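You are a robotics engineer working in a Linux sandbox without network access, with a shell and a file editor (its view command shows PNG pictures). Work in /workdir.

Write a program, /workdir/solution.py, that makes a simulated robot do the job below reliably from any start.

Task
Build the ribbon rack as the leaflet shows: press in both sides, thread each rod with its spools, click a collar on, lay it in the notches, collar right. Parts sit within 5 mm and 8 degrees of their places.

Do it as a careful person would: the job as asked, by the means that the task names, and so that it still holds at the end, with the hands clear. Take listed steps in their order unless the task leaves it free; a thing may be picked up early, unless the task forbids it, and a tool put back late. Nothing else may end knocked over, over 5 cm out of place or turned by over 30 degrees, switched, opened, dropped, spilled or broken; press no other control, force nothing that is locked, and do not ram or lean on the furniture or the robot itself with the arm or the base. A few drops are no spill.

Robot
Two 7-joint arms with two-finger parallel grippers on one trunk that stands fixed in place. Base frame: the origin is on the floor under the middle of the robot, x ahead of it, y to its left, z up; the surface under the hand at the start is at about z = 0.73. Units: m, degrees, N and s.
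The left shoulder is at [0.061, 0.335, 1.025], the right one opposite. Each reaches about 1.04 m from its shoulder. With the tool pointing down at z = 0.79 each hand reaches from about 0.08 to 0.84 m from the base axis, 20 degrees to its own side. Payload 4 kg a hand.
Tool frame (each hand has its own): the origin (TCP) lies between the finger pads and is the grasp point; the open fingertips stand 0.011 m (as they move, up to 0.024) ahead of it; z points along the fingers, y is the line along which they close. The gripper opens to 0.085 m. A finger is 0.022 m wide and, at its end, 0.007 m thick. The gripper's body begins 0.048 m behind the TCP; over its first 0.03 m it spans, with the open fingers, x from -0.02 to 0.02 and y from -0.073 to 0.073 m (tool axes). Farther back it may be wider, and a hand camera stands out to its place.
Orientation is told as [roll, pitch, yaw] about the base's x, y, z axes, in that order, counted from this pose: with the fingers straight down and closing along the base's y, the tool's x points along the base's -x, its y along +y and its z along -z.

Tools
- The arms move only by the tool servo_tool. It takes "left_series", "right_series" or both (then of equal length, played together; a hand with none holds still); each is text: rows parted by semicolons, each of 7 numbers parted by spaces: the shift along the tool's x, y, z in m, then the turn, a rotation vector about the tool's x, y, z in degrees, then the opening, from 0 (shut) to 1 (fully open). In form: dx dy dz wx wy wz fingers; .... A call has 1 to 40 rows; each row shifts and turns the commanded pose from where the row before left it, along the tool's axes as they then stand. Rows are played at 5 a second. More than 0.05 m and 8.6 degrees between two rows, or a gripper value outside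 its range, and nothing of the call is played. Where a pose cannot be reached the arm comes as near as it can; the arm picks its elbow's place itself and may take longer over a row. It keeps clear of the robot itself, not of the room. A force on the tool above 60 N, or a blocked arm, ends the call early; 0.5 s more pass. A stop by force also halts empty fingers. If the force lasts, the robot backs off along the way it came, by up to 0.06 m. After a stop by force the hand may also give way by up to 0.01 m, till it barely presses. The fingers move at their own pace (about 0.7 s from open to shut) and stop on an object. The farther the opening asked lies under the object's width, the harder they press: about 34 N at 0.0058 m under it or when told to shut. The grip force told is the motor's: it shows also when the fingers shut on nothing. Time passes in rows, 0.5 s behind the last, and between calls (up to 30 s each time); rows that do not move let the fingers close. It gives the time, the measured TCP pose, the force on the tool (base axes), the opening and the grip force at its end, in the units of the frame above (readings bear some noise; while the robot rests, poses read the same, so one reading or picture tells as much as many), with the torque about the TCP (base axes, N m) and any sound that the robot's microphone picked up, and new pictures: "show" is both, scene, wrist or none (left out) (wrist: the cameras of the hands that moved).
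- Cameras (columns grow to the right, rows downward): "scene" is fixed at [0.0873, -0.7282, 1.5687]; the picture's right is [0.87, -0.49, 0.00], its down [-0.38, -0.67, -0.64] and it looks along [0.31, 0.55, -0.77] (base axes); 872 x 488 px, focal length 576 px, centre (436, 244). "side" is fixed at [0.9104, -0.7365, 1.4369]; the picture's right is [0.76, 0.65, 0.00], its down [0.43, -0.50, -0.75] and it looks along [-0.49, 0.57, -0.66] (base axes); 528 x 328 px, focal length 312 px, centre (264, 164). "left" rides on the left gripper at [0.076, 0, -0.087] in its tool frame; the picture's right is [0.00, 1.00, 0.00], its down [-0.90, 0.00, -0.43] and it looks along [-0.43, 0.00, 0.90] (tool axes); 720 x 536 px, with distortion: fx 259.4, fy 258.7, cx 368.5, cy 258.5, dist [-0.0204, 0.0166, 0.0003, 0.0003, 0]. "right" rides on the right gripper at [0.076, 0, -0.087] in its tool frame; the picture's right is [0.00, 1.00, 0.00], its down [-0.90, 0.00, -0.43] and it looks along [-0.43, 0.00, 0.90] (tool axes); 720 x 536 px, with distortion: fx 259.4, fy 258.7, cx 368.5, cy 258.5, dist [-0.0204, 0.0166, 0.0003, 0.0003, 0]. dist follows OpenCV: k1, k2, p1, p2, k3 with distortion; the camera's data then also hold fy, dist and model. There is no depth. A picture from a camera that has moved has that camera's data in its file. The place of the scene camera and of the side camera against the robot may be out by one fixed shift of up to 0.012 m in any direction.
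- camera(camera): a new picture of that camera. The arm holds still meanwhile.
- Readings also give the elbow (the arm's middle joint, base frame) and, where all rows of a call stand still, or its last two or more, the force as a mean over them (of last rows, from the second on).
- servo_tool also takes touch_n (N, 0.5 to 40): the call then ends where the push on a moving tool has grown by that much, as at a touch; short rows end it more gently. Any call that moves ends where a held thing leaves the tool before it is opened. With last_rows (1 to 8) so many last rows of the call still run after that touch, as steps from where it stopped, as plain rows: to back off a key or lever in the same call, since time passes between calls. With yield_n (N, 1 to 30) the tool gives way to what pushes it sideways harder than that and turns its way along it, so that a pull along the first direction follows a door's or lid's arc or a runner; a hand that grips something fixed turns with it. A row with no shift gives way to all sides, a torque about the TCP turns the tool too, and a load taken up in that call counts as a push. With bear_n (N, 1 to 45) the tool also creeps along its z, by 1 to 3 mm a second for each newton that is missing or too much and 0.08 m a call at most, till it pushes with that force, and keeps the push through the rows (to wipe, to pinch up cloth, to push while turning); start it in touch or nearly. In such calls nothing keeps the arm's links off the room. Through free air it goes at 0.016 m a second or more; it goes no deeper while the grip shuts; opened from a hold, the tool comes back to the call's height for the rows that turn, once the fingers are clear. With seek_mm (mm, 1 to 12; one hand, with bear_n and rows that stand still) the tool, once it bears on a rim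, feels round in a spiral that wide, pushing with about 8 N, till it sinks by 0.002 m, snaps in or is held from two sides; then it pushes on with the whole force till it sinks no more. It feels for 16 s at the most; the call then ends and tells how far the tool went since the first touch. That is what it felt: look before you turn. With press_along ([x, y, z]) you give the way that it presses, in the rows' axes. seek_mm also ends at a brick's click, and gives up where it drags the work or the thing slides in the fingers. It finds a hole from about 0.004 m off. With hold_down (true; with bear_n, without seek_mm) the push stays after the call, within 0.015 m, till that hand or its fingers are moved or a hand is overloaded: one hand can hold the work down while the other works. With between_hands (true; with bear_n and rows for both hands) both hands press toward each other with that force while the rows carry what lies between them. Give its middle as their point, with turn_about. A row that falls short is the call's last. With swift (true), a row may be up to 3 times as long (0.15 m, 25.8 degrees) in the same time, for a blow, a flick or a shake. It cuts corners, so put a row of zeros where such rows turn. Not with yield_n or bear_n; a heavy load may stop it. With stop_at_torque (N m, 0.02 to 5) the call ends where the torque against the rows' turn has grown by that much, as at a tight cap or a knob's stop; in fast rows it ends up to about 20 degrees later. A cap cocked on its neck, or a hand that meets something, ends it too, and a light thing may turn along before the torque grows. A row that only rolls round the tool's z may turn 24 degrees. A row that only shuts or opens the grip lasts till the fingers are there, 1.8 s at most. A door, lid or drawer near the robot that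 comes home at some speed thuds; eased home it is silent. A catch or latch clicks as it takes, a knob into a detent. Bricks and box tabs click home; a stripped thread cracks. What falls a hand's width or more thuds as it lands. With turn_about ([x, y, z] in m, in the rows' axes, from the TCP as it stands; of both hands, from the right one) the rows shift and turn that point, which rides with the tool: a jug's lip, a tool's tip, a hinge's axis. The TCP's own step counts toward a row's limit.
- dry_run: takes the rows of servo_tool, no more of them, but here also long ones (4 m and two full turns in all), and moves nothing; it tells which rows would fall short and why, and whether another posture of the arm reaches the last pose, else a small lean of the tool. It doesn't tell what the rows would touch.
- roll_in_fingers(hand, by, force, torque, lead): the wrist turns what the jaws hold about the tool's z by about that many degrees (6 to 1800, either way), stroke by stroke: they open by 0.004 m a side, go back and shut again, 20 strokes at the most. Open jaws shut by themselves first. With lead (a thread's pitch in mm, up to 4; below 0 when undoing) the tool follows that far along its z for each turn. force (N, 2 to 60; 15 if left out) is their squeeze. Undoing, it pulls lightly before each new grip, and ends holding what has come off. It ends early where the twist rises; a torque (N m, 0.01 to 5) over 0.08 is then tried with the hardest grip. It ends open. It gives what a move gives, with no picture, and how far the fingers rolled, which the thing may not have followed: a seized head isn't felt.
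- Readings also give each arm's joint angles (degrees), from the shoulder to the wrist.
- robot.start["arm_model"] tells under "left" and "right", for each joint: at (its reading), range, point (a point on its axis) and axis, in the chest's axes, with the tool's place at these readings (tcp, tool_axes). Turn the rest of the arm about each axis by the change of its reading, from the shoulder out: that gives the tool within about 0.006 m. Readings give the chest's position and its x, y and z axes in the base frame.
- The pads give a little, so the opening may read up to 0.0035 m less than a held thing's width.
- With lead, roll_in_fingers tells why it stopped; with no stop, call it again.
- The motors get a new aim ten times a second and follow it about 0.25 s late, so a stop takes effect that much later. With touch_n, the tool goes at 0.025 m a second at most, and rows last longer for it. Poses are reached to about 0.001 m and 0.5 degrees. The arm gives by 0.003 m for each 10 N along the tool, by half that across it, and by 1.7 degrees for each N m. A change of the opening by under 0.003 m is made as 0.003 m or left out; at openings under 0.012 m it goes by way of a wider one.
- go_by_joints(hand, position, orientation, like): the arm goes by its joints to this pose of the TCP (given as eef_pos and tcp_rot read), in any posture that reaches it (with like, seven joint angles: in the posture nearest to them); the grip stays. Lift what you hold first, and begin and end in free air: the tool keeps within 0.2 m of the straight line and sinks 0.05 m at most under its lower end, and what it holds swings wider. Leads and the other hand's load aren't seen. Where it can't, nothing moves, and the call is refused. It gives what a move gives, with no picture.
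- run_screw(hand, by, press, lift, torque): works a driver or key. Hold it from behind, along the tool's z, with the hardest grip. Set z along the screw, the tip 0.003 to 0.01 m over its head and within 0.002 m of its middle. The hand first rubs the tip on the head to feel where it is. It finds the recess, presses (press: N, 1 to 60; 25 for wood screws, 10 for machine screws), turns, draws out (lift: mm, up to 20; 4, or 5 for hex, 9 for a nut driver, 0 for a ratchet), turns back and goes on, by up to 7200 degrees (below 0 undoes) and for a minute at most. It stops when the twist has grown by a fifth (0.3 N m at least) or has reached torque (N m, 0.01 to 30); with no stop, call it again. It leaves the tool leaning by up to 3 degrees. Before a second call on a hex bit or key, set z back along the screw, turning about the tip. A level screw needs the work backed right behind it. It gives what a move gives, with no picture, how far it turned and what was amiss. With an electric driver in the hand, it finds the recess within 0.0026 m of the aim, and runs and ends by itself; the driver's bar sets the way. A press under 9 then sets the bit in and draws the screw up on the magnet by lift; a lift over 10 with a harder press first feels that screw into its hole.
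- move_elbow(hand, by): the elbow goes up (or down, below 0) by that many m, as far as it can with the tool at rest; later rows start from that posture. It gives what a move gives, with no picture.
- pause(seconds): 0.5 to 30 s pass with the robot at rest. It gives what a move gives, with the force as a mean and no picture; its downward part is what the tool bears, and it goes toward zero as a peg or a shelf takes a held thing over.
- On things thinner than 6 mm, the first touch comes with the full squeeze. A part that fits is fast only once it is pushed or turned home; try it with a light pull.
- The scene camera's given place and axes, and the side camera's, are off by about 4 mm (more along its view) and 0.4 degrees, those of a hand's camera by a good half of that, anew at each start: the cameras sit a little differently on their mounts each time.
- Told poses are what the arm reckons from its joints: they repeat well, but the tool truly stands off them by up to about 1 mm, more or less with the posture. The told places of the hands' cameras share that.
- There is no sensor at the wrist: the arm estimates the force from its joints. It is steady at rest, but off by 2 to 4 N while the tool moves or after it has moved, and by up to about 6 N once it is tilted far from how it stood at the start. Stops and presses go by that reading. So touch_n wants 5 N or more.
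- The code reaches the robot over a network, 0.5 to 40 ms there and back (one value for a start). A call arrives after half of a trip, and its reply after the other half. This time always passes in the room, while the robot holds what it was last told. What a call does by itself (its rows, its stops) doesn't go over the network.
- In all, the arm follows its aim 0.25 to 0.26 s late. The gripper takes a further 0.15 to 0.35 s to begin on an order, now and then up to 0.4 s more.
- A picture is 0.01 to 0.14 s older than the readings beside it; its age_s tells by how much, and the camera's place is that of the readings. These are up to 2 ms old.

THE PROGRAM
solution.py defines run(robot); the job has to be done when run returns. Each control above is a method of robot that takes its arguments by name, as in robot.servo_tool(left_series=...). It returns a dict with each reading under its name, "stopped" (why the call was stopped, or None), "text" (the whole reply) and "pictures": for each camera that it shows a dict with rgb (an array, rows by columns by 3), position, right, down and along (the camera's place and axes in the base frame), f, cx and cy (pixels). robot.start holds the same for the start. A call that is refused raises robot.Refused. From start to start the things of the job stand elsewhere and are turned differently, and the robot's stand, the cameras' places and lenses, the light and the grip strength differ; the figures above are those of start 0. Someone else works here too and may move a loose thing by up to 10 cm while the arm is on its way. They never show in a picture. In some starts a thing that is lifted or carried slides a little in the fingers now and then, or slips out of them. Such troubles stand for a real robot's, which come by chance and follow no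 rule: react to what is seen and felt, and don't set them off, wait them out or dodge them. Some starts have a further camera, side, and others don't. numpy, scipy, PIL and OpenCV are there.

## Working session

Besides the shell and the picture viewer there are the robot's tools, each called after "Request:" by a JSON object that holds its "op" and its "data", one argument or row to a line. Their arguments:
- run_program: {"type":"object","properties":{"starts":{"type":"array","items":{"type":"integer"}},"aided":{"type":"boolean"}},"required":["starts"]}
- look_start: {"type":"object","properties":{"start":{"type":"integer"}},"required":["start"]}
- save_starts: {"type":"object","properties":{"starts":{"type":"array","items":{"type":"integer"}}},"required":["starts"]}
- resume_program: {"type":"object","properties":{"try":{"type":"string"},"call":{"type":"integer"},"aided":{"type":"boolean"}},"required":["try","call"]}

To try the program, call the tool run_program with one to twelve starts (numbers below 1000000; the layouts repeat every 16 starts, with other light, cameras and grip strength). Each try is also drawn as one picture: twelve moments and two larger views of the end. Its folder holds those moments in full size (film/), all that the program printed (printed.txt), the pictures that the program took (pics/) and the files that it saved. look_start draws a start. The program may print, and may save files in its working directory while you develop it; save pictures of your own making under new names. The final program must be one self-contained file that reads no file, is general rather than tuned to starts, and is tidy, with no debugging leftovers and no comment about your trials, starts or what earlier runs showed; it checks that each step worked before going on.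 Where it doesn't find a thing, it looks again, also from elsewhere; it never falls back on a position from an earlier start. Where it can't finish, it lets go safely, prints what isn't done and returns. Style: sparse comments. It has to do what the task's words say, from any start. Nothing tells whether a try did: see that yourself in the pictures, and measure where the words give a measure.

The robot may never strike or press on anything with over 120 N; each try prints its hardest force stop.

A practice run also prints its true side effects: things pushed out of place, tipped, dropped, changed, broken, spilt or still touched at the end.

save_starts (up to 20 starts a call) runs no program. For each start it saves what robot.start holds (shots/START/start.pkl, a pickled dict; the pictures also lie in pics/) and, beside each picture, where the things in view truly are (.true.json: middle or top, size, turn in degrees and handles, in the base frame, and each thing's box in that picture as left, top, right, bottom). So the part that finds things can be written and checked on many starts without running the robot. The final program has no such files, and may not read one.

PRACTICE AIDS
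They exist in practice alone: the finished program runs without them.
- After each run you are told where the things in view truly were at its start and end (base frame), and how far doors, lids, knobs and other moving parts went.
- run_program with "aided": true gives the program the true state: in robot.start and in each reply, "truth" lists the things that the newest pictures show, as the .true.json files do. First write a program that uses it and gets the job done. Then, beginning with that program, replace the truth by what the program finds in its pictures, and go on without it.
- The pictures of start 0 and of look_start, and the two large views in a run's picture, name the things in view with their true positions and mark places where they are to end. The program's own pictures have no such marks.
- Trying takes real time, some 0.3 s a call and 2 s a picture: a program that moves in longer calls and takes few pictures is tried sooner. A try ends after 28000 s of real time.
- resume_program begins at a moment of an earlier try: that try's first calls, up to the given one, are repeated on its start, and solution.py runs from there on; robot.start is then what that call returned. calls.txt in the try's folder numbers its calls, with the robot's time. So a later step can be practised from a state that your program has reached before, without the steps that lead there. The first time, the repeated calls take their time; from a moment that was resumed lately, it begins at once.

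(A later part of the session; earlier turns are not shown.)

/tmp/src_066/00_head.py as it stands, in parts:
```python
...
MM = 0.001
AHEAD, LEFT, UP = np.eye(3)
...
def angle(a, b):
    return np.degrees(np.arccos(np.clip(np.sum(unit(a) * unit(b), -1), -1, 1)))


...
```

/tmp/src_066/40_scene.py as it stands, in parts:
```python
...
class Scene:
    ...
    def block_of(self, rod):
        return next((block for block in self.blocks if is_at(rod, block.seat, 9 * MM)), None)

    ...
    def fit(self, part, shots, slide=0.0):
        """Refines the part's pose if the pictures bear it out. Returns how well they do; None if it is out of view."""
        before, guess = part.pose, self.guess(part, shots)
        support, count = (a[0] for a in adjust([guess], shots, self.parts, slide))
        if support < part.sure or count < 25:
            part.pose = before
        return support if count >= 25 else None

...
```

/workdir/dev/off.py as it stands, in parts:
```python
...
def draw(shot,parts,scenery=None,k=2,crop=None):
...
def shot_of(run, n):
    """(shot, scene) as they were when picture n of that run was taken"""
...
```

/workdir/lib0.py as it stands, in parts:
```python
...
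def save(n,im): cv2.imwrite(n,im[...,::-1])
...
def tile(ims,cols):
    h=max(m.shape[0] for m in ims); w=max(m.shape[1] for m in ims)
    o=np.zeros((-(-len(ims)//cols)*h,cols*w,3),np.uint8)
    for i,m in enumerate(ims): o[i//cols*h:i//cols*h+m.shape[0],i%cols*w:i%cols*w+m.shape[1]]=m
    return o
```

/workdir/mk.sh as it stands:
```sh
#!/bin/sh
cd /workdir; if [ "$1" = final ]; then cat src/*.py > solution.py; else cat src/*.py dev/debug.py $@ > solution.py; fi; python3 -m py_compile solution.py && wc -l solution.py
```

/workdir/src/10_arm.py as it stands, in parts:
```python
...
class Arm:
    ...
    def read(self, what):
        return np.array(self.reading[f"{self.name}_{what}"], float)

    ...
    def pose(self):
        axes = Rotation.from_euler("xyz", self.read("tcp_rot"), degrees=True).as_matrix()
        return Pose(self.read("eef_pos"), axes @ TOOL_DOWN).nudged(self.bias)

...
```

```bash
cd /workdir; grep -h -A3 "TAKE rod.*in part.*1[01][0-9]\.[0-9]\] open 66" runs/06[56]*/log.txt | grep -E "TAKE|fit" | cut -c1-140; cat > /tmp/t.py <<'EOF'
exec(open('/workdir/dev/off.py').read())
ims=[]
for run,n in (('066_start177',84),('066_start176',96)):
    s,W=shot_of(run,n); rod=next(r for r in W.rods if r.fastened and W.block_of(r))
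    ims+=[draw(s,[],k=2,crop=(rod.centre,330)),draw(s,[rod],W.parts,k=2,crop=(rod.centre,330))]
    print(W.fit(rod,[s],6*MM), angle(rod.pose.axis,UP)); ims+=[draw(s,[rod],W.parts,k=2,crop=(rod.centre,330))]
save('/workdir/v/x.png',tile(ims,3))
EOF
python3 /tmp/t.py; sed -n '/def fit/,/def /p' src/40_scene.py
```

```text
 401.4   TAKE rod [-105.9  136.5   74.9] 2.75 left az222 tilt88 cam-1.0 in part [ -8.9  -8.  108.4] open 66
 409.1   fit rod 58/165 moved [0.1 0.1 0.6] tilt 0.0
 654.6   TAKE rod [ -4.9 133.9  75.4] 4.93 left az59 tilt69 cam+0.9 in part [  7.5  13.  113.5] open 66
 663.5   fit rod 76/138 moved [-0.3 -0.  -0.9] tilt 0.0
 883.8   TAKE rod [ 94.3 136.6  76.2] 5.66 left az65 tilt69 cam+0.9 in part [  6.1  13.7 113.5] open 66
 899.6   fit rod 71/156 moved [ 1.5 -0.8 -0.1] tilt 0.0
 439.0   TAKE rod [-106.4  136.    75.8] 2.83 left az203 tilt88 cam-1.0 in part [-11.   -4.9 108.4] open 66
 446.8   fit rod 74/164 moved [ 0.5 -0.9  0.7] tilt 0.0
 901.0   TAKE rod [ 94.4 135.1  77.3] 4.47 left az89 tilt87 cam-1.0 in part [  0.   12.  108.4] open 66
 917.5   fit rod 67/155 moved [ 0.3 -0.1 -1.8] tilt 0.0
 887.2   TAKE rod [ 94.5 137.6  76.4] 3.91 left az89 tilt79 cam+1.0 in part [  0.   11.8 110.1] open 66
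 903.3   fit rod 71/84 moved [-0.5 -1.3  0.1] tilt 0.0
1034.1   TAKE rod [ 95.1 136.1  75.4] 4.72 left az96 tilt87 cam-1.0 in part [ -1.7  15.9 108.6] open 66
1051.7   fit rod 64/159 moved [-1.8  0.5 -0.2] tilt 0.0
 940.3   TAKE rod [ 94.6 136.3  75.9] 3.89 left az102 tilt88 cam-1.0 in part [ -2.5  11.7 108.4] open 66
 957.5   fit rod 34/158 moved [0. 0. 0.] tilt 0.0
 634.8   TAKE rod [ -5.9 134.6  76.2] 5.05 left az89 tilt87 cam-1.0 in part [ -0.   12.  108.4] open 66
 648.1   fit rod 75/155 moved [ 0.1  0.  -0.8] tilt 0.0
 881.7   TAKE rod [ 93.6 137.1  76.9] 5.35 right az155 tilt87 cam-1.0 in part [-14.6   6.5 108.6] open 66
 893.7   fit rod 68/156 moved [ 0.5 -0.5 -2. ] tilt 0.0
0.3412905604589271 0.0076387116735618776
0.6427313248606132 0.005750821997122545
    def fit(self, part, shots, slide=0.0):
        """Refines the part's pose if the pictures bear it out. Returns how well they do; None if it is out of view."""
        before, guess = part.pose, self.guess(part, shots)
        support, count = (a[0] for a in adjust([guess], shots, self.parts, slide))
        if support < part.sure or count < 25:
            part.pose = before
        return support if count >= 25 else None

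    def shows_colours(self, part, shots):
```

View /workdir/v/x.png

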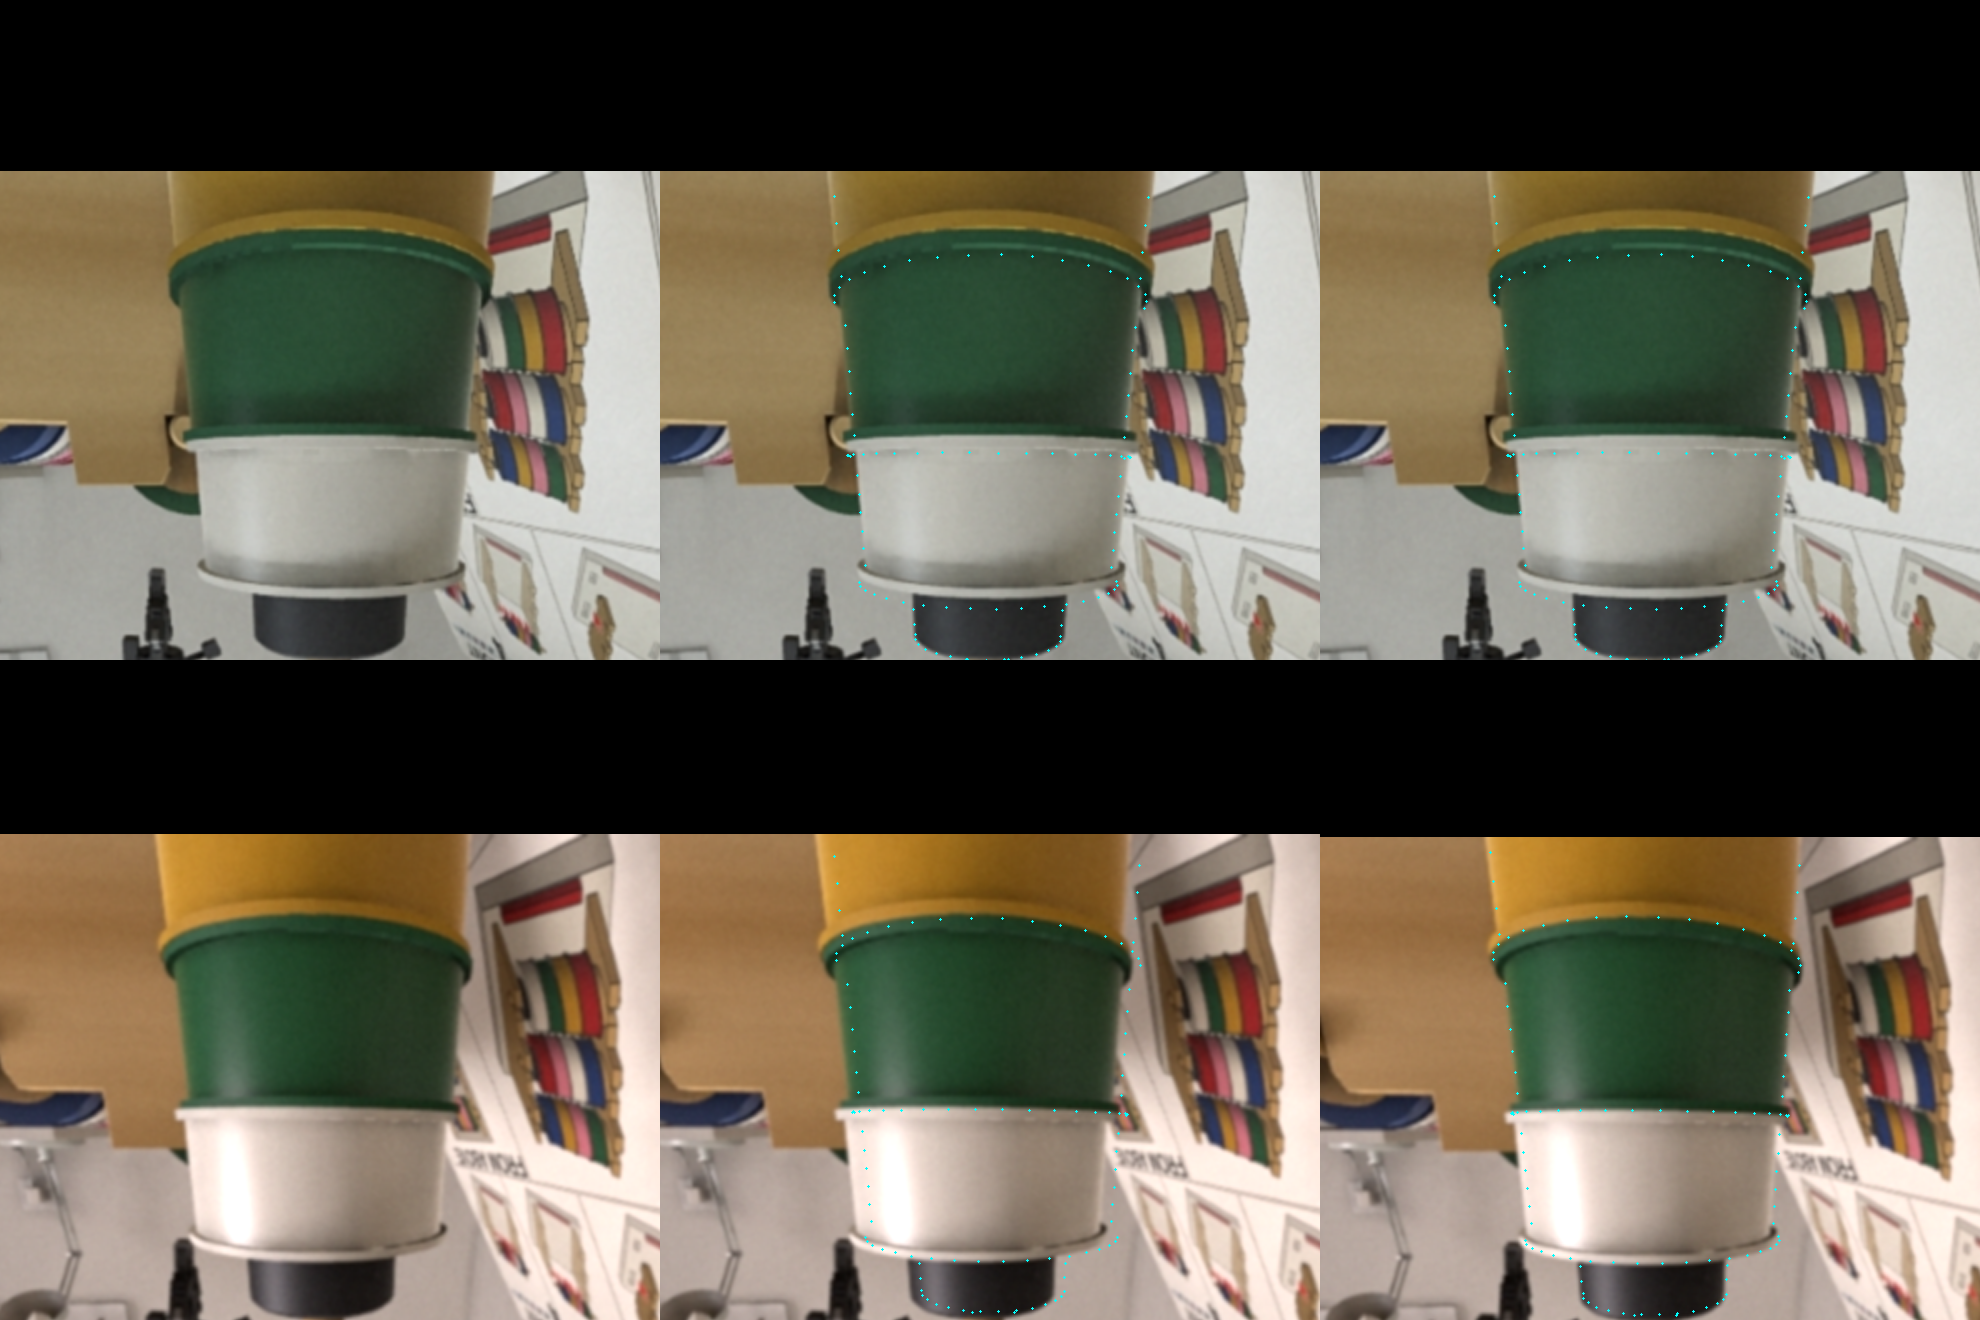

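```bash
cd /workdir; cat src/00_head.py; sed -n '60,200p' src/10_arm.py
```

```text
"""Builds the ribbon rack: two sides pressed into the base, three threaded rods in their notches."""
import collections
import contextlib
import copy
import functools
import itertools

import cv2
import numpy as np
from scipy import ndimage
from scipy.spatial.transform import Rotation

MM = 0.001
AHEAD, LEFT, UP = np.eye(3)
TOOL_DOWN = np.diag([-1.0, 1.0, -1.0])
CAMERA_ON_TOOL = np.array([0.076, 0.0, -0.087])
FULL_GAP = 0.085


class Trouble(Exception):
    """A step did not work out; it may be tried again."""


class OutOfReach(Trouble):
    """The arm did not get to the pose."""


# ---------------------------------------------------------------- geometry

def vec(*values):
    return np.array(values, float)


def mm(*values):
    return MM * np.array(values, float)


def norm(v):
    return np.linalg.norm(v, axis=-1)


def unit(v):
    return v / np.maximum(norm(v), 1e-12)[..., None]


def grid(*axes):
    return np.stack(np.meshgrid(*axes, indexing="ij"), -1)


def in_batches(function, size, *sequences):
    """The function's results, worked out for so many items at a time to spare memory."""
    starts = range(0, len(sequences[0]), size)
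    return np.concatenate([function(*(items[i:i + size] for items in sequences)) for i in starts])


def turn(rotvec):
    return cv2.Rodrigues(np.asarray(rotvec, float))[0]


def turn_of(R):
    return Rotation.from_matrix(R).as_rotvec()


def about(axis, degrees):
    return turn(axis * np.radians(degrees))


def angle(a, b):
    return np.degrees(np.arccos(np.clip(np.sum(unit(a) * unit(b), -1), -1, 1)))


def swing(a, b):
    """The least turn that takes direction a to direction b."""
    axis = np.cross(unit(a), unit(b))
    if norm(axis) < 1e-9:
        axis = np.cross(a, [0.3, 0.5, 0.8])
    return about(unit(axis), angle(a, b))


def leaning(azimuth, tilt, camera_on_top=True):
    """Tool axes with the hand `tilt` degrees off the vertical, toward `azimuth` from its fingers."""
    flip = TOOL_DOWN if camera_on_top else np.diag([1.0, -1.0, -1.0])
    return about(UP, azimuth) @ about(LEFT, tilt) @ flip


class Pose:
    def __init__(self, p, R=None):
        self.p = np.array(p, float)
        self.R = np.eye(3) if R is None else np.array(R, float)

    def __matmul__(self, other):
        if isinstance(other, Pose):
            return Pose(self.p + self.R @ other.p, self.R @ other.R)
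        return np.asarray(other, float) @ self.R.T + self.p

    @property
    def inv(self):
        return Pose(-self.R.T @ self.p, self.R.T)

    @property
    def axis(self):
        return self.R[:, 2]

    def local(self, points):
        return (np.asarray(points, float) - self.p) @ self.R

    def shifted(self, by):
        return Pose(self.p + by, self.R)

    def advanced(self, by):
        return self.shifted(by * self.axis)

    def nudged(self, twist):
        return Pose(self.p + twist[:3], turn(twist[3:]) @ self.R)

    def twist_to(self, other):
        return np.r_[other.p - self.p, turn_of(other.R @ self.R.T)]


HERE = Pose(np.zeros(3))


def spun(axis, degrees):
    return Pose(np.zeros(3), about(axis, degrees))


class Solid:
    """A box, or a cylinder along its own z."""

    def __init__(self, pose, half, is_round=False):
        self.pose, self.half, self.is_round = pose, np.array(half, float), is_round

    def at(self, pose):
        return Solid(pose @ self.pose, self.half, self.is_round)

    def distance(self, points):
        q = self.pose.local(points)
        if self.is_round:
            out = np.stack([np.hypot(q[..., 0], q[..., 1]), np.abs(q[..., 2])], -1) - self.half[1:]
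        else:
            out = np.abs(q) - self.half
        return norm(np.maximum(out, 0)) + np.minimum(out.max(-1), 0)

    def hides(self, eye, points, grown):
        half = self.half + grown
        start = self.pose.local(eye)
        ray = self.pose.local(points) - start + 1e-12
        near, far = (-half - start) / ray, (half - start) / ray
        enter, leave = np.minimum(near, far), np.maximum(near, far)
        if self.is_round:
            a, b = np.sum(ray[:, :2] ** 2, 1), ray[:, :2] @ start[:2]
            root = np.sqrt(np.maximum(b * b - a * (start[:2] @ start[:2] - half[0] ** 2), 0))
            enter[:, :2], leave[:, :2] = ((-b - root) / a)[:, None], ((-b + root) / a)[:, None]
        return np.maximum(enter.max(1), 0) < np.minimum(leave.min(1), 1)

    def beads(self):
        """Balls (x, y, z, radius) that fill the solid, with bare points on its corners."""
        r = self.half.min()
        steps = [np.linspace(r - h, h - r, 1 + int(np.ceil(1.4 * (h - r) / r))) for h in self.half]
        centres = np.array(list(itertools.product(*steps)))
        corners = np.array(list(itertools.product((-1, 1), repeat=3))) * self.half
        if self.is_round:
            spokes = circle(1, 0, 12)[0]
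            if self.half[0] > r:
                centres = spokes * (self.half[0] - r)
            corners = np.vstack([spokes * self.half[0] + end * self.half[2] * UP for end in (-1, 1)])
        return np.c_[self.pose @ np.vstack([centres, corners]), [r] * len(centres) + [0] * len(corners)]


def box(x, y, z):
    """From the spans along x, y and z in mm."""
    spans = np.sort(mm(x, y, z))
    return Solid(Pose(spans.mean(1)), np.ptp(spans, axis=1) / 2)


def drum(radius, low, high):
    return Solid(Pose(mm(0, 0, (low + high) / 2)), mm(radius, radius, (high - low) / 2), True)


def circle(radius, height, count):
    """Points on a circle round z, and its tangents there."""
    a = np.arange(count) * 2 * np.pi / count
    spokes = np.c_[np.cos(a), np.sin(a), 0 * a]
    return radius * spokes + height * UP, np.cross(UP, spokes)


def line(a, b, spacing):
    count = max(1, int(norm(b - a) / spacing))
    share = (np.arange(count) + 1) / (count + 1)
    return a + share[:, None] * (b - a), np.tile(unit(b - a), (count, 1))


def clearance(tools, beads, solids, enough=0.03):
    """For each tool pose, the least distance from the beads that ride with it to the solids."""
    size = 1 + 60000 // len(beads)
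    if len(tools) > size:
        return in_batches(lambda some: clearance(some, beads, solids, enough), size, tools)
    R, p = np.array([t.R for t in tools]), np.array([t.p for t in tools])
    points = (beads[:, :3] @ R.transpose(0, 2, 1) + p[:, None]).reshape(-1, 3)
    radii = np.tile(beads[:, 3], len(tools))
    low, high = (points - radii[:, None] - enough).T.copy(), (points + radii[:, None] + enough).T.copy()
    least = np.full(len(points), enough)
    for solid in solids:
        extent = np.abs(solid.pose.R) @ solid.half
        near = np.flatnonzero(low[2] < solid.pose.p[2] + extent[2])
        for i in (1, 0):
            near = near[(low[i, near] < solid.pose.p[i] + extent[i]) & (high[i, near] > solid.pose.p[i] - extent[i])]
        if len(near):
            least[near] = np.minimum(least[near], solid.distance(points[near]) - radii[near])
    return least.reshape(len(tools), -1).min(1)


# ---------------------------------------------------------------- the hand's shape

def fingertip(gap):
    """How far the fingertips stand ahead of the TCP."""
    return np.interp(gap, mm(0, 20, 40, 55, 70, 85), mm(24, 23.7, 22, 19.7, 16.2, 11))


@functools.lru_cache(None)
def hand_solids(gap_mm):
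    """Fingers, palm, camera and wrist in the tool frame."""
    def link(a, b, width, thickness):
        a, b = mm(0, *a), mm(0, *b)
        return Solid(Pose((a + b) / 2, swing(UP, b - a)), mm(width, thickness, norm(b - a) / MM + 8) / 2)

    h, t = gap_mm / 2, fingertip(gap_mm * MM) / MM
    elbow = (58 + 8 * gap_mm / 85, -65 - 25 * gap_mm / 85)
    finger = [box((-11, 11), (h, h + 7), (t - 37, t - 3)), box((-7, 7), (h, h + 7), (t - 7, t)),
              box((-9, 9), (h + 3, h + 14), (t - 42, t - 6)), link((h + 9, t - 30), (h + 26, t - 50), 24, 13),
              link((h + 26, t - 50), elbow, 28, 14), link((13, -78), (h + 7.5, t - 44), 40, 12)]
    body = [box((-20, 20), (-26, 26), (-90, -49)), box((-20, 20), (-62, 62), (-108, -68)), drum(38, -150, -88),
            drum(48, -350, -135), box((62, 96), (-20, 20), (-117, -84)), box((30, 80), (-20, 20), (-140, -100)),
            box((-56, -30), (-20, 20), (-120, -82)), box((30, 80), (-47, 47), (-165, -138))]
    return finger + [part.at(spun(UP, 180)) for part in finger] + body


@functools.lru_cache(None)
def hand_beads(gap_mm):
    return np.vstack([solid.beads() for solid in hand_solids(gap_mm)])
    def force(self):
        return self.read("contact_force")

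    @property
    def joints(self):
        return self.read("joint angles") * self.signs

    @property
    def is_contorted(self):
        """Whether the shoulder is bent the wrong way round, which leaves it little room to turn."""
        return self.joints[1] < -12

    def wrists(self, tools):
        """Where the wrist is at these poses, seen from the shoulder."""
        return np.array([tool.p - self.lengths[2] * tool.axis for tool in tools]) - self.shoulder

    def postures(self, tools):
        """Joint angles that reach these poses with the elbow up."""
        R, wrist = np.array([tool.R for tool in tools]), self.wrists(tools)
        upper, fore, _ = self.lengths
        elbow = np.arccos(np.clip((norm(wrist) ** 2 - upper ** 2 - fore ** 2) / (2 * upper * fore), -1, 1))
        lift = np.arctan2(norm(wrist[:, :2]), wrist[:, 2])
        lift -= np.arctan2(fore * np.sin(elbow), upper + fore * np.cos(elbow))
        heading, lift, elbow = np.degrees([np.arctan2(wrist[:, 1], wrist[:, 0]), lift, elbow])
        M = turns(np.c_[heading, lift + elbow, 0 * lift]).transpose(0, 2, 1) @ R
        twist, roll = np.arctan2(M[:, 1, 2], M[:, 0, 2]), np.arctan2(-M[:, 2, 1], M[:, 2, 0])
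        bend = np.arccos(np.clip(M[:, 2, 2], -1, 1))
        return np.c_[heading, lift, 0 * lift, elbow, np.degrees([twist, bend, roll]).T]

    def strain(self, tools):
        """0 for poses that come easily, above 1 for those out of reach or too near the other arm."""
        _, lift, _, elbow, twist, bend, roll = self.postures(tools).T
        apart = norm(self.wrists(tools)[:, :2] + self.shoulder[:2] * [0, 2])
        across = -np.sign(self.shoulder[1]) * np.array([tool.p[1] for tool in tools])
        return np.max([(30 - lift) / 22, (45 - elbow) / 27, (elbow - 120) / 22, (np.abs(twist) - 100) / 60,
                       (bend - 90) / 22, (25 - bend) / 30, (np.abs(roll) - 125) / 40, (0.34 - apart) / 0.12,
                       (across - 0.25) / 0.22, 0 * lift], axis=0)

    def effort(self, start, tools):
        """The cost of turning the wrist from the start to each of these poses."""
        return 0.001 * np.abs(self.postures(tools) - self.postures([start]))[:, 4:].sum(1)

    def drawn_in(self, tool):
        """The pose, drawn toward the shoulder as far as it takes to keep the elbow bent."""
        wrist = self.wrists([tool])[0]
        limit = np.sqrt(max((0.99 * self.lengths[:2].sum()) ** 2 - wrist[2] ** 2, 0))
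        return tool.shifted(min(limit - norm(wrist[:2]), 0) * unit(wrist * [1, 1, 0]))

    def sweep(self, goal, count):
        """The tool's poses if all joints turned evenly from here to the goal."""
        joints = self.joints
        for i in (1, 5):
            if joints[i] < 0:
                joints[i - 1:i + 2] = (joints[i - 1:i + 2] * [1, -1, 1] + [360, 180, 360]) % 360 - 180
        q = np.linspace(joints, self.postures([goal])[0], count)
        upper = turns(q[:, :3])
        fore = upper @ turns(q[:, 2:5] * [0, 1, 0])
        hand = fore @ turns(q[:, 4:] + [0, 0, 180])
        poses = list(map(Pose, self.shoulder + np.stack([upper, fore, hand], -1)[:, :, 2] @ self.lengths, hand))
        errors = np.linspace(poses[0].twist_to(self.pose), poses[-1].twist_to(goal), count)
        return [pose.nudged(error) for pose, error in zip(poses, errors)]

    def rows(self, start, poses):
        rows = [[*a.local(b.p), *np.degrees(turn_of(a.R.T @ b.R)), self.opening / FULL_GAP]
                for a, b in zip([start] + poses, poses)]
        return {f"{self.name}_series": ";".join(" ".join(f"{value:.5f}" for value in row) for row in rows)}

    def note(self, reading):
        self.reading = reading
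        self.heard += "".join(text for text in reading["text"].splitlines() if text.startswith("heard"))
        return reading["stopped"]

    def play(self, poses, **options):
        """Returns why the rows were stopped, if they were."""
        start = self.pose
        for i in range(0, len(poses), 40):
            stopped = self.note(self.robot.servo_tool(**self.rows(start, poses[i:i + 40]), **options))
            if stopped:
                return stopped
            start = poses[i:i + 40][-1]

    def reaches(self, path):
        poses = resample([self.pose] + path, 0.08, 20)
        reply = self.robot.dry_run(**self.rows(self.pose, poses[::-1][::1 + len(poses) // 40][::-1]))
        return "would fall short" not in reply["text"]

    def move(self, *path, speed=0.2, **options):
        poses = resample([self.pose, *path], speed / 5, 6.5 if self.held else 8)
        return self.play(poses + poses[-1:] * 2, **options)

    def shift(self, by, speed=0.1, **options):
        return self.move(self.pose.shifted(by), speed=speed, **options)

    def swing_to(self, target):
        orientation = Rotation.from_matrix(target.R @ TOOL_DOWN).as_euler("xyz", degrees=True)
        like = self.postures([target])[0] * self.signs
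        try:
            return self.note(self.robot.go_by_joints(hand=self.name, position=target.p.tolist(),
                                                     orientation=orientation.tolist(), like=like.tolist()))
        except self.robot.Refused as refusal:
            return str(refusal)

    def set_fingers(self, opening):
        self.opening = float(np.clip(opening, 0, FULL_GAP))
        self.play([self.pose] * 3)

    def beads(self, *gaps):
        """The hand as it is, and at these other gaps, with its load."""
        beads = [hand_beads(gap) for gap in {round(gap / MM) for gap in (self.gap, *gaps)}]
        return np.vstack(beads + [solid.at(self.hold).beads() for solid in (self.held.shape if self.held else [])])
```

```bash
cd /workdir; cat src/40_scene.py
```

```text
# ---------------------------------------------------------------- what lies where

HUES = {"blue": (0.37, 0.54, 1), "gold": (1, 0.88, 0.45), "green": (0.55, 1, 0.87), "pink": (1, 0.71, 0.92),
        "red": (1, 0.38, 0.45), "white": (0.83, 0.89, 1)}

# In the kit's frame, whose origin is under the middle of the base.
MAT = mm(-210, -500, 0), mm(260, 500, 170)
TABLE = box((-200, 900), (-1200, 1200), (-60, 0))
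BRINKS = [box((-400, -185), (-900, 900), (-100, 0)), box((-400, 400), (455, 900), (-100, 0)),
          box((-400, 400), (-900, -455), (-100, 0))]
CLUTTER = [box((-200, 300), (485, 900), (0, 50)), box((320, 900), (-300, 900), (0, 260))]


def name_colour(hue, brightness):
    """From a colour given relative to the mat's."""
    name = min(HUES, key=lambda name: norm(hue - HUES[name]))
    if name == "white" and brightness < 1:
        return "black" if brightness < 0.75 else None
    return name if norm(hue - HUES[name]) < 0.22 else None


def is_at(rod, pose, within):
    return bool(rod.pose) and norm(rod.pose.p - pose.p) < within and angle(rod.pose.axis, pose.axis) < 5


class Scene:
    def __init__(self):
        self.kit = self.leaflet = None
        self.base, self.blocks, self.rails = Base(), [], []
        self.sides, self.rods = [Side() for _ in range(2)], [Rod() for _ in range(3)]
        self.rings = [Collar() for _ in range(3)]
        self.rows = []

    @property
    def holders(self):
        return self.blocks + self.rails

    @property
    def movable(self):
        return [self.base] + self.sides + self.rods + self.rings

    @property
    def parts(self):
        return self.holders + [part for part in self.movable if part.pose]

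    @property
    def missing(self):
        return [part for part in self.movable if not part.pose]

    def solids(self, *but):
        return [solid for part in self.parts if part not in but for solid in part.solids]

    def obstacles(self, *but):
        return self.solids(*but) + self.leaflet.solids + [solid.at(self.kit) for solid in CLUTTER]

    def surroundings(self, *but):
        return self.obstacles(*but) + [TABLE.at(self.kit)]

    def uncharted(self):
        """The room in which lost parts may be standing."""
        places = [part.last_seen for part in self.missing if part.last_seen is not None]
        return [drum(70, 0, 155).at(Pose([*place[:2], self.kit.p[2]])) for place in places]

    def block_of(self, rod):
        return next((block for block in self.blocks if is_at(rod, block.seat, 9 * MM)), None)

    def free_holders(self, part):
        """The blocks or rails in which the part could stand."""
        others = self.solids(part, *self.holders)
        return [holder for holder in {Rod: self.blocks, Side: self.rails}.get(type(part), [])
                if clearance([holder.seat.advanced(0.02)], part.beads, others)[0] > 2 * MM]

    def is_on_base(self, part):
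        return self.base.solids[0].distance(part.centre * [1, 1, 0] + self.base.centre * UP) < 10 * MM

    def is_pinned(self, part):
        return clearance([part.pose.shifted(8 * MM * UP)], part.beads, self.solids(part))[0] < -2 * MM

    def is_laid(self, rod):
        return rod.fastened and bool(self.base.pose) and is_at(rod, self.base.notches(rod.row), 5 * MM)

    def anchor(self, shots):
        """Finds the base, and by it the mat with its blocks and leaflet."""
        score, pose = Chart(shots, (0.25, -0.45), (0.95, 0.35)).candidates(self.base, 0.738, 0, 1)[0]
        if score < 0.42:
            raise Trouble("the base is not in sight")
        self.base.pose = pose
        adjust([Guess(self.base, 5, (0.2, 0.2, 2))], shots, [], 6 * MM)
        self.lay_out()

    def lay_out(self):
        ahead = unit(self.base.pose.R[:, 0] * [1, 1, 0])
        self.kit = Pose(self.base.pose.p - Base.HEIGHT * MM * UP, swing(AHEAD, ahead))
        self.blocks = [Block(self.kit @ Pose(mm(x, 135, Block.HEIGHT))) for x in (-106, -6, 94)]
        self.rails = [Rails(self.kit @ Pose(mm(3.75, y, Rails.HEIGHT))) for y in (-125, -175)]
        self.leaflet = Leaflet(self.kit @ Pose(mm(155, 0, 0), about(LEFT, -60) @ about(UP, -90)))

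    def guess(self, part, shots):
        """How far a part at rest may move in a fit; one picture tells little of heights and tilts."""
        rise = 2 if len(shots) > 1 else 0.5
        if len(shots) == 1 and (isinstance(part, Block) or isinstance(part, Rod) and self.block_of(part)):
            return Guess(part, 1.2, (0.05, 0.05, 1))
        askew = isinstance(part, Ring) and 4 < angle(part.pose.axis, UP) % 90 < 86
        askew |= isinstance(part, Side) and angle(part.pose.axis, UP) > 2
        if askew or isinstance(part, Rod):
            return Guess(part, (3, 3, 2 * rise), 4 * rise)
        return Guess(part, (3, 3, 0.3 if isinstance(part, Block) else rise), (0.05, 0.05, 2))

    def calibrate(self, shots, arms, slide=0.0):
        """Fits the cameras' mounts and all that is found to one another."""
        guesses = [self.guess(part, shots) for part in self.parts]
        for shot in map(copy.copy, shots):
            shot.mount = HERE
            guesses.append(Guess(Pads(shot.tool), 0.2, 2, shots=[shot]))
        adjust(guesses, shots, self.parts, slide, (4, 3, 2, 1.5), arms + shots)

    def register(self, shot):
        """Trims the shot's mount to the known parts, if it shows enough of them."""
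        fixed = [Guess(part, 0.01, 0.01) for part in self.parts]
        support, count = adjust(fixed, [shot], self.parts, 0, (4, 3, 2), [shot])
        if support @ count < 0.5 * count.sum() + 20:
            shot.mount = HERE

    def mat_colour(self, shot):
        if shot.mat_colour is None:
            patches = grid(np.arange(-180, 150, 10), np.r_[-420:-200:10, 100:420:10], [0]).reshape(-1, 3)
            colours, seen = shot.colours(self.kit @ (patches * MM))
            shot.mat_colour = np.median(colours[seen], axis=0) if seen.sum() > 20 else np.float32(150)
        return shot.mat_colour

    def colour_at(self, pose, patch, shots):
        """The colour of a patch, given as points and normals in that frame. Burnt-out pixels tell little of hue."""
        points, normals, colours, sound = pose @ patch[0], patch[1] @ pose.R.T, [], []
        for shot in shots:
            seen = shot.sees(points, self.solids()) & (angle(shot.pose.p - points, normals) < 68)
            colours += list(sample(shot.image, shot.project(points))[seen] / self.mat_colour(shot))
            sound += list(sample(shot.burnt, shot.project(points))[seen] < 0.5)
        if len(colours) < 4:
            return None
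        brightness = np.maximum(np.max(colours, axis=1), 0.01)
        hues = colours / brightness[:, None]
        hue = np.median(hues[sound] if sum(sound) >= max(4, len(hues) // 8) else hues, axis=0)
        return name_colour(hue / max(hue.max(), 0.01), np.median(brightness))

    def read_leaflet(self, shot):
        """The rows' colours, back row first and each from flange to collar."""
        page = self.leaflet.pose
        slides = grid(np.arange(-12, 13), np.arange(-12, 13), [0]).reshape(-1, 3) * MM @ page.R.T
        score, slide = best_shift([self.leaflet], [shot], [], slides)
        cell = grid([-1.5, 0, 1.5], [-5, 0, 5], [0]).reshape(-1, 3) * MM
        rows = [[self.colour_at(page.shifted(slide), (cell + mm(x, y, 0), UP), [shot]) for x in Leaflet.CELLS]
                for y in Leaflet.ROWS]
        if score < 0.3 or any(colour not in HUES for row in rows for colour in row):
            raise Trouble("the leaflet cannot be read")
        self.rows = [row + [Collar.colour] for row in rows]
        self.rings += [Spool(colour) for row in rows for colour in row]

    def fit(self, part, shots, slide=0.0):
        """Refines the part's pose if the pictures bear it out. Returns how well they do; None if it is out of view."""
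        before, guess = part.pose, self.guess(part, shots)
        support, count = (a[0] for a in adjust([guess], shots, self.parts, slide))
        if support < part.sure or count < 25:
            part.pose = before
        return support if count >= 25 else None

    def shows_colours(self, part, shots):
        if isinstance(part, Ring):
            return self.colour_at(part.pose, part.skin(), shots) == part.colour
        return self.miscoloured(part, shots) < 2

    def miscoloured(self, part, shots):
        """How many of the part's spools show a colour that is not theirs."""
        if isinstance(part, Spool):
            return self.colour_at(part.pose, part.skin(), shots) in HUES.keys() - {part.colour}
        spools = enumerate(part.rings[:4]) if isinstance(part, Rod) else []
        return sum(self.colour_at(part.ring_pose(i, spool), spool.girth(), shots) not in (spool.colour, None)
                   for i, spool in spools)

    def overlaps(self, part, pose, depth=5 * MM):
        solids = self.solids(part, *self.holders) + self.leaflet.solids + [TABLE.at(self.kit.advanced(-3 * MM))]
        return clearance([pose], part.beads, solids)[0] < -depth

    def follow_mat(self, shots):
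        """If nothing is where it was, the mat may have slid with everything on it."""
        if best_shift(self.parts, shots, self.parts, np.zeros((1, 3)))[0] < 0.3:
            span = np.arange(-60, 61, 2) * MM
            score, slide = best_shift(self.parts, shots, self.parts, grid(span, span, [0]).reshape(-1, 3))
            if score > 0.4:
                self.kit = self.kit.shifted(slide)
                for part in self.parts + [self.leaflet]:
                    part.pose = part.pose.shifted(slide)

    def review(self, shots):
        """Forgets the places of the parts that the pictures show to be gone."""
        self.follow_mat(shots)
        for shot in shots:
            self.register(shot)
        laid = [rod for rod in self.rods if self.is_laid(rod)]
        for part in self.movable:
            support = self.fit(part, shots, 4 * MM) if part.pose else None
            if isinstance(part, Rod) and part.pose and part.rings and not part.fastened:
                self.recount(part, shots)
                support = self.fit(part, shots)
            if isinstance(part, Spool) and support and self.miscoloured(part, shots):
                support = 0
            if support is not None and support < part.sure or part in laid and not self.base.pose:
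                part.lose()

    def recount(self, rod, shots):
        """Takes from the top of a rod's list the rings that are not on it."""
        rings, fits = rod.rings, [(0, len(rod.rings), rod.pose)]
        for count in range(len(rings), -1, -1):
            rod.rings, rod.pose = rings[:count], max(fits)[2]
            support = self.fit(rod, shots) or 0
            if support >= rod.sure:
                fits.append((support + 0.04 * count, count, rod.pose))
        _, count, rod.pose = max(fits)
        rod.rings = rings[:count]
        self.rings += rings[count:]

    def search(self, shots):
        """Looks for the missing parts all over the mat."""
        corners = self.kit @ grid(*np.transpose(MAT)).reshape(-1, 3)
        chart = Chart(shots, corners.min(0), corners.max(0))
        self.search_rests(chart, (Base, Side, Spool))
        self.search_rests(chart, [Side], 0, Base.HEIGHT * MM)
        self.search_sides(shots)
        self.search_bare_rods(shots)
        for rod in self.rods:
            if rod.rings and not rod.pose:
                self.search_loaded_rod(rod, shots)
        for attitude, floor in ((0, 0), (1, 0), (2, 0), (0, Base.HEIGHT), (2, Base.HEIGHT), (1, Base.HEIGHT)):
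            self.search_rests(chart, (Spool, Collar), attitude, floor * MM)
        for ring in self.rings:
            if not ring.pose:
                self.search_by_colour(ring, [ring.colour], shots)

    def search_rests(self, chart, kinds, attitude=0, floor=0.0):
        for kind in kinds:
            wanted = [part for part in self.missing if type(part) is kind]
            if not wanted:
                continue
            places = chart.candidates(wanted[0], self.kit.p[2] + floor, attitude, 22 if issubclass(kind, Ring) else 4)
            for (score, pose), part in itertools.product(places, wanted):
                if score > 0.25 and not part.pose:
                    part.pose = pose
                    if not self.shows_colours(part, chart.shots) or self.overlaps(part, pose):
                        part.pose = None
                    elif (self.fit(part, chart.shots, 3 * MM) or 0) < part.sure or self.overlaps(part, part.pose):
                        part.pose = None

    def likeness(self, shot, colour):
        """How much each pixel looks like bare wood, a collar, or ribbon of that colour."""
        rgb = np.maximum(shot.image / self.mat_colour(shot), 0.05)
        brightness = rgb.max(2)
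        hue = rgb / brightness[..., None]
        if colour == "wood":
            red, green, blue = np.log(rgb).transpose(2, 0, 1)
            warm, ruddy = red - blue, red - green
            margins = ((warm + 0.22 * np.clip(red, -0.2, 0.7) - 0.09) / 0.07, (0.12 + 0.3 * warm - ruddy) / 0.05,
                       (ruddy + 0.07) / 0.04)
        elif colour == "black":
            margins = (0.72 - brightness) / 0.15, (hue[..., 2] - 0.8) / 0.1, (hue.min(2) - 0.55) / 0.1
        else:
            off = {name: norm(hue - HUES[name]) for name in HUES}
            margins = ((0.3 - off[colour]) / 0.1, off[colour] == np.min(list(off.values()), axis=0),
                       (brightness - (1.1 if colour == "white" else 0.25)) / 0.1)
        return np.float32(np.prod(np.clip(margins, 0, 1), axis=0))

    def cloud(self, shots, colours, sights):
        """Points that show these colours in the pictures that have them in sight, and belong to no known part."""
        def showing(points):
            points, (hits, views) = self.kit @ points, np.zeros((2, len(points)))
            for shot, image in zip(shots, maps):
                hit, seen = shot.read(image, points)
                hits, views = hits + seen * hit[:, 0], views + seen
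                points, hits, views = (a[views - hits < 1.5] for a in (points, hits, views))
            return points[(views > 1 + ("wood" in colours)) & (hits > 0.78 * views)]

        maps = [np.dstack([np.max([self.likeness(shot, colour) for colour in colours], axis=0), np.float32(sight)])
                for shot, sight in zip(shots, sights)]
        space = grid(*(np.arange(a + 3 * MM, b, 4 * MM, np.float32) for a, b in zip(*MAT)))
        points = in_batches(showing, 60000, space.reshape(-1, 3))
        for solid in self.surroundings():
            points = points[solid.distance(points) > 2 * MM]
        return points[self.leaflet.solids[0].distance(points) > 12 * MM]

    def silhouette(self, part, shots):
        """For a wooden part, leaving out of account the wood that is known."""
        wood = [solid for other in self.holders + self.sides + self.rods for solid in other.solids]
        wood += self.base.solids[len(Base.BOARD):]
        return Silhouette(part, shots, self.likeness, [shot.sight(self.parts, wood) for shot in shots])

    def slim_things(self, shot):
        """The picture's sight, without the broad stretches of wood."""
        wood = self.likeness(shot, "wood") > 0.1
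        broad = cv2.dilate(np.float32(cv2.blur(np.float32(wood), (71, 71)) > 0.72), np.ones((51, 51)))
        return shot.sight(self.parts) * (1 - broad * wood)

    def search_sides(self, shots):
        """Finds sides however they lie or lean."""
        for side in self.sides:
            if not side.pose:
                silhouette = self.silhouette(side, shots)
                cloud = self.cloud(shots, ["wood"], silhouette.sights)
                poses = silhouette.scatter(cloud[norm(cloud - self.kit.p) < 0.36], self.surroundings())
                poses = silhouette.fits(poses)[:3]
                flips = [Pose(Side.CENTRE) @ spun(axis, 180) @ Pose(-Side.CENTRE) for axis in np.eye(3)]
                poses += [pose @ flip for pose in poses for flip in flips]
                self.settle(side, silhouette.fits(poses)[:5], shots)

    def search_bare_rods(self, shots):
        wanted = [rod for rod in self.rods if not rod.pose and not rod.rings]
        if not wanted:
            return
        poses = [block.seat for block in self.blocks]
        for middle, axis in stretches(self.cloud(shots, ["wood"], map(self.slim_things, shots)), 16):
            poses += [Pose(middle, swing(UP, way * axis)) @ Pose(-Rod.CENTRE) for way in (1, -1)]
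        for _ in range(len(wanted) + 1):
            poses = self.silhouette(wanted[0], shots).fits(poses)
            if any(self.settle(wanted[0], [pose], shots) for pose in poses[:10]):
                wanted.pop(0)
            if not wanted:
                return

    def search_loaded_rod(self, rod, shots):
        """Without its collar clicked on, it may have shed some of its rings."""
        rings, usual = list(rod.rings), [block.seat for block in self.blocks]
        usual += [self.base.notches(row) for row in range(3) if self.base.pose]
        while rod.rings and not self.settle(rod, usual, shots):
            self.search_by_colour(rod, {ring.colour for ring in rod.rings} - {"white", "black"} or {"white"}, shots)
            if rod.pose or rod.fastened:
                break
            rod.rings.pop()
        self.search_bare_rods(shots)
        rod.rings = rings
        if rod.pose and not rod.fastened:
            self.recount(rod, shots)

    def search_by_colour(self, part, colours, shots):
        """Finds a ring or a loaded rod wherever and however it lies."""
        silhouette = Silhouette(part, shots, self.likeness, [shot.sight(self.parts) for shot in shots])
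        poses = silhouette.scatter(self.cloud(shots, colours, silhouette.sights), self.surroundings())
        poses = silhouette.fits(poses, 0.4 if isinstance(part, Rod) else 0.55)
        self.settle(part, [pose for pose in poses if not self.overlaps(part, pose, 10 * MM)][:6], shots)

    def settle(self, part, poses, shots):
        """Gives the part the best pose near one of these, if the pictures bear one out."""
        fits = [(part.sure, None)]
        for pose, reach in itertools.product(poses, (0, 22) if isinstance(part, Rod) else [0]):
            part.pose = pose
            adjust([Guess(part, 4, 4)], shots, self.parts, 0, (5, 3))
            slides = np.arange(-reach, reach + 1)[:, None] * MM * part.pose.axis
            part.pose = part.pose.shifted(best_shift([part], shots, self.parts, slides)[1])
            support = self.fit(part, shots) or 0
            if support >= part.sure and not self.overlaps(part, part.pose) and self.shows_colours(part, shots):
                fits.append((support, part.pose))
        part.pose = max(fits, key=lambda fit: fit[0])[1]
        return part.pose
```

```bash
cd /workdir; cp -r src /tmp/src_067; ./mk.sh final; awk 'length>120' solution.py | wc -l; grep -n -E "open\(|pickle|truth|print\(|time\." solution.py; python3 -m pyflakes solution.py 2>&1 | head; python3 - <<'EOF'
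import ast,re
s=open('/workdir/solution.py').read(); t=ast.parse(s)
names=[n.name for n in ast.walk(t) if isinstance(n,(ast.FunctionDef,ast.ClassDef))]+[x.id for n in t.body if isinstance(n,ast.Assign) for tt in n.targets for x in ast.walk(tt) if isinstance(x,ast.Name)]
print([n for n in set(names) if len(re.findall(r'\b%s\b'%n,s))<2])
EOF
df -h /workdir | tail -1
```

```text
2284 solution.py
0
2284:        print(f"Given up ({reason}). Still to do: {', '.join(builder.left_to_do())}.")
python3.13: No module named pyflakes
['__matmul__', 'run']
/dev/vda        252G   20G   62G  25% /
```

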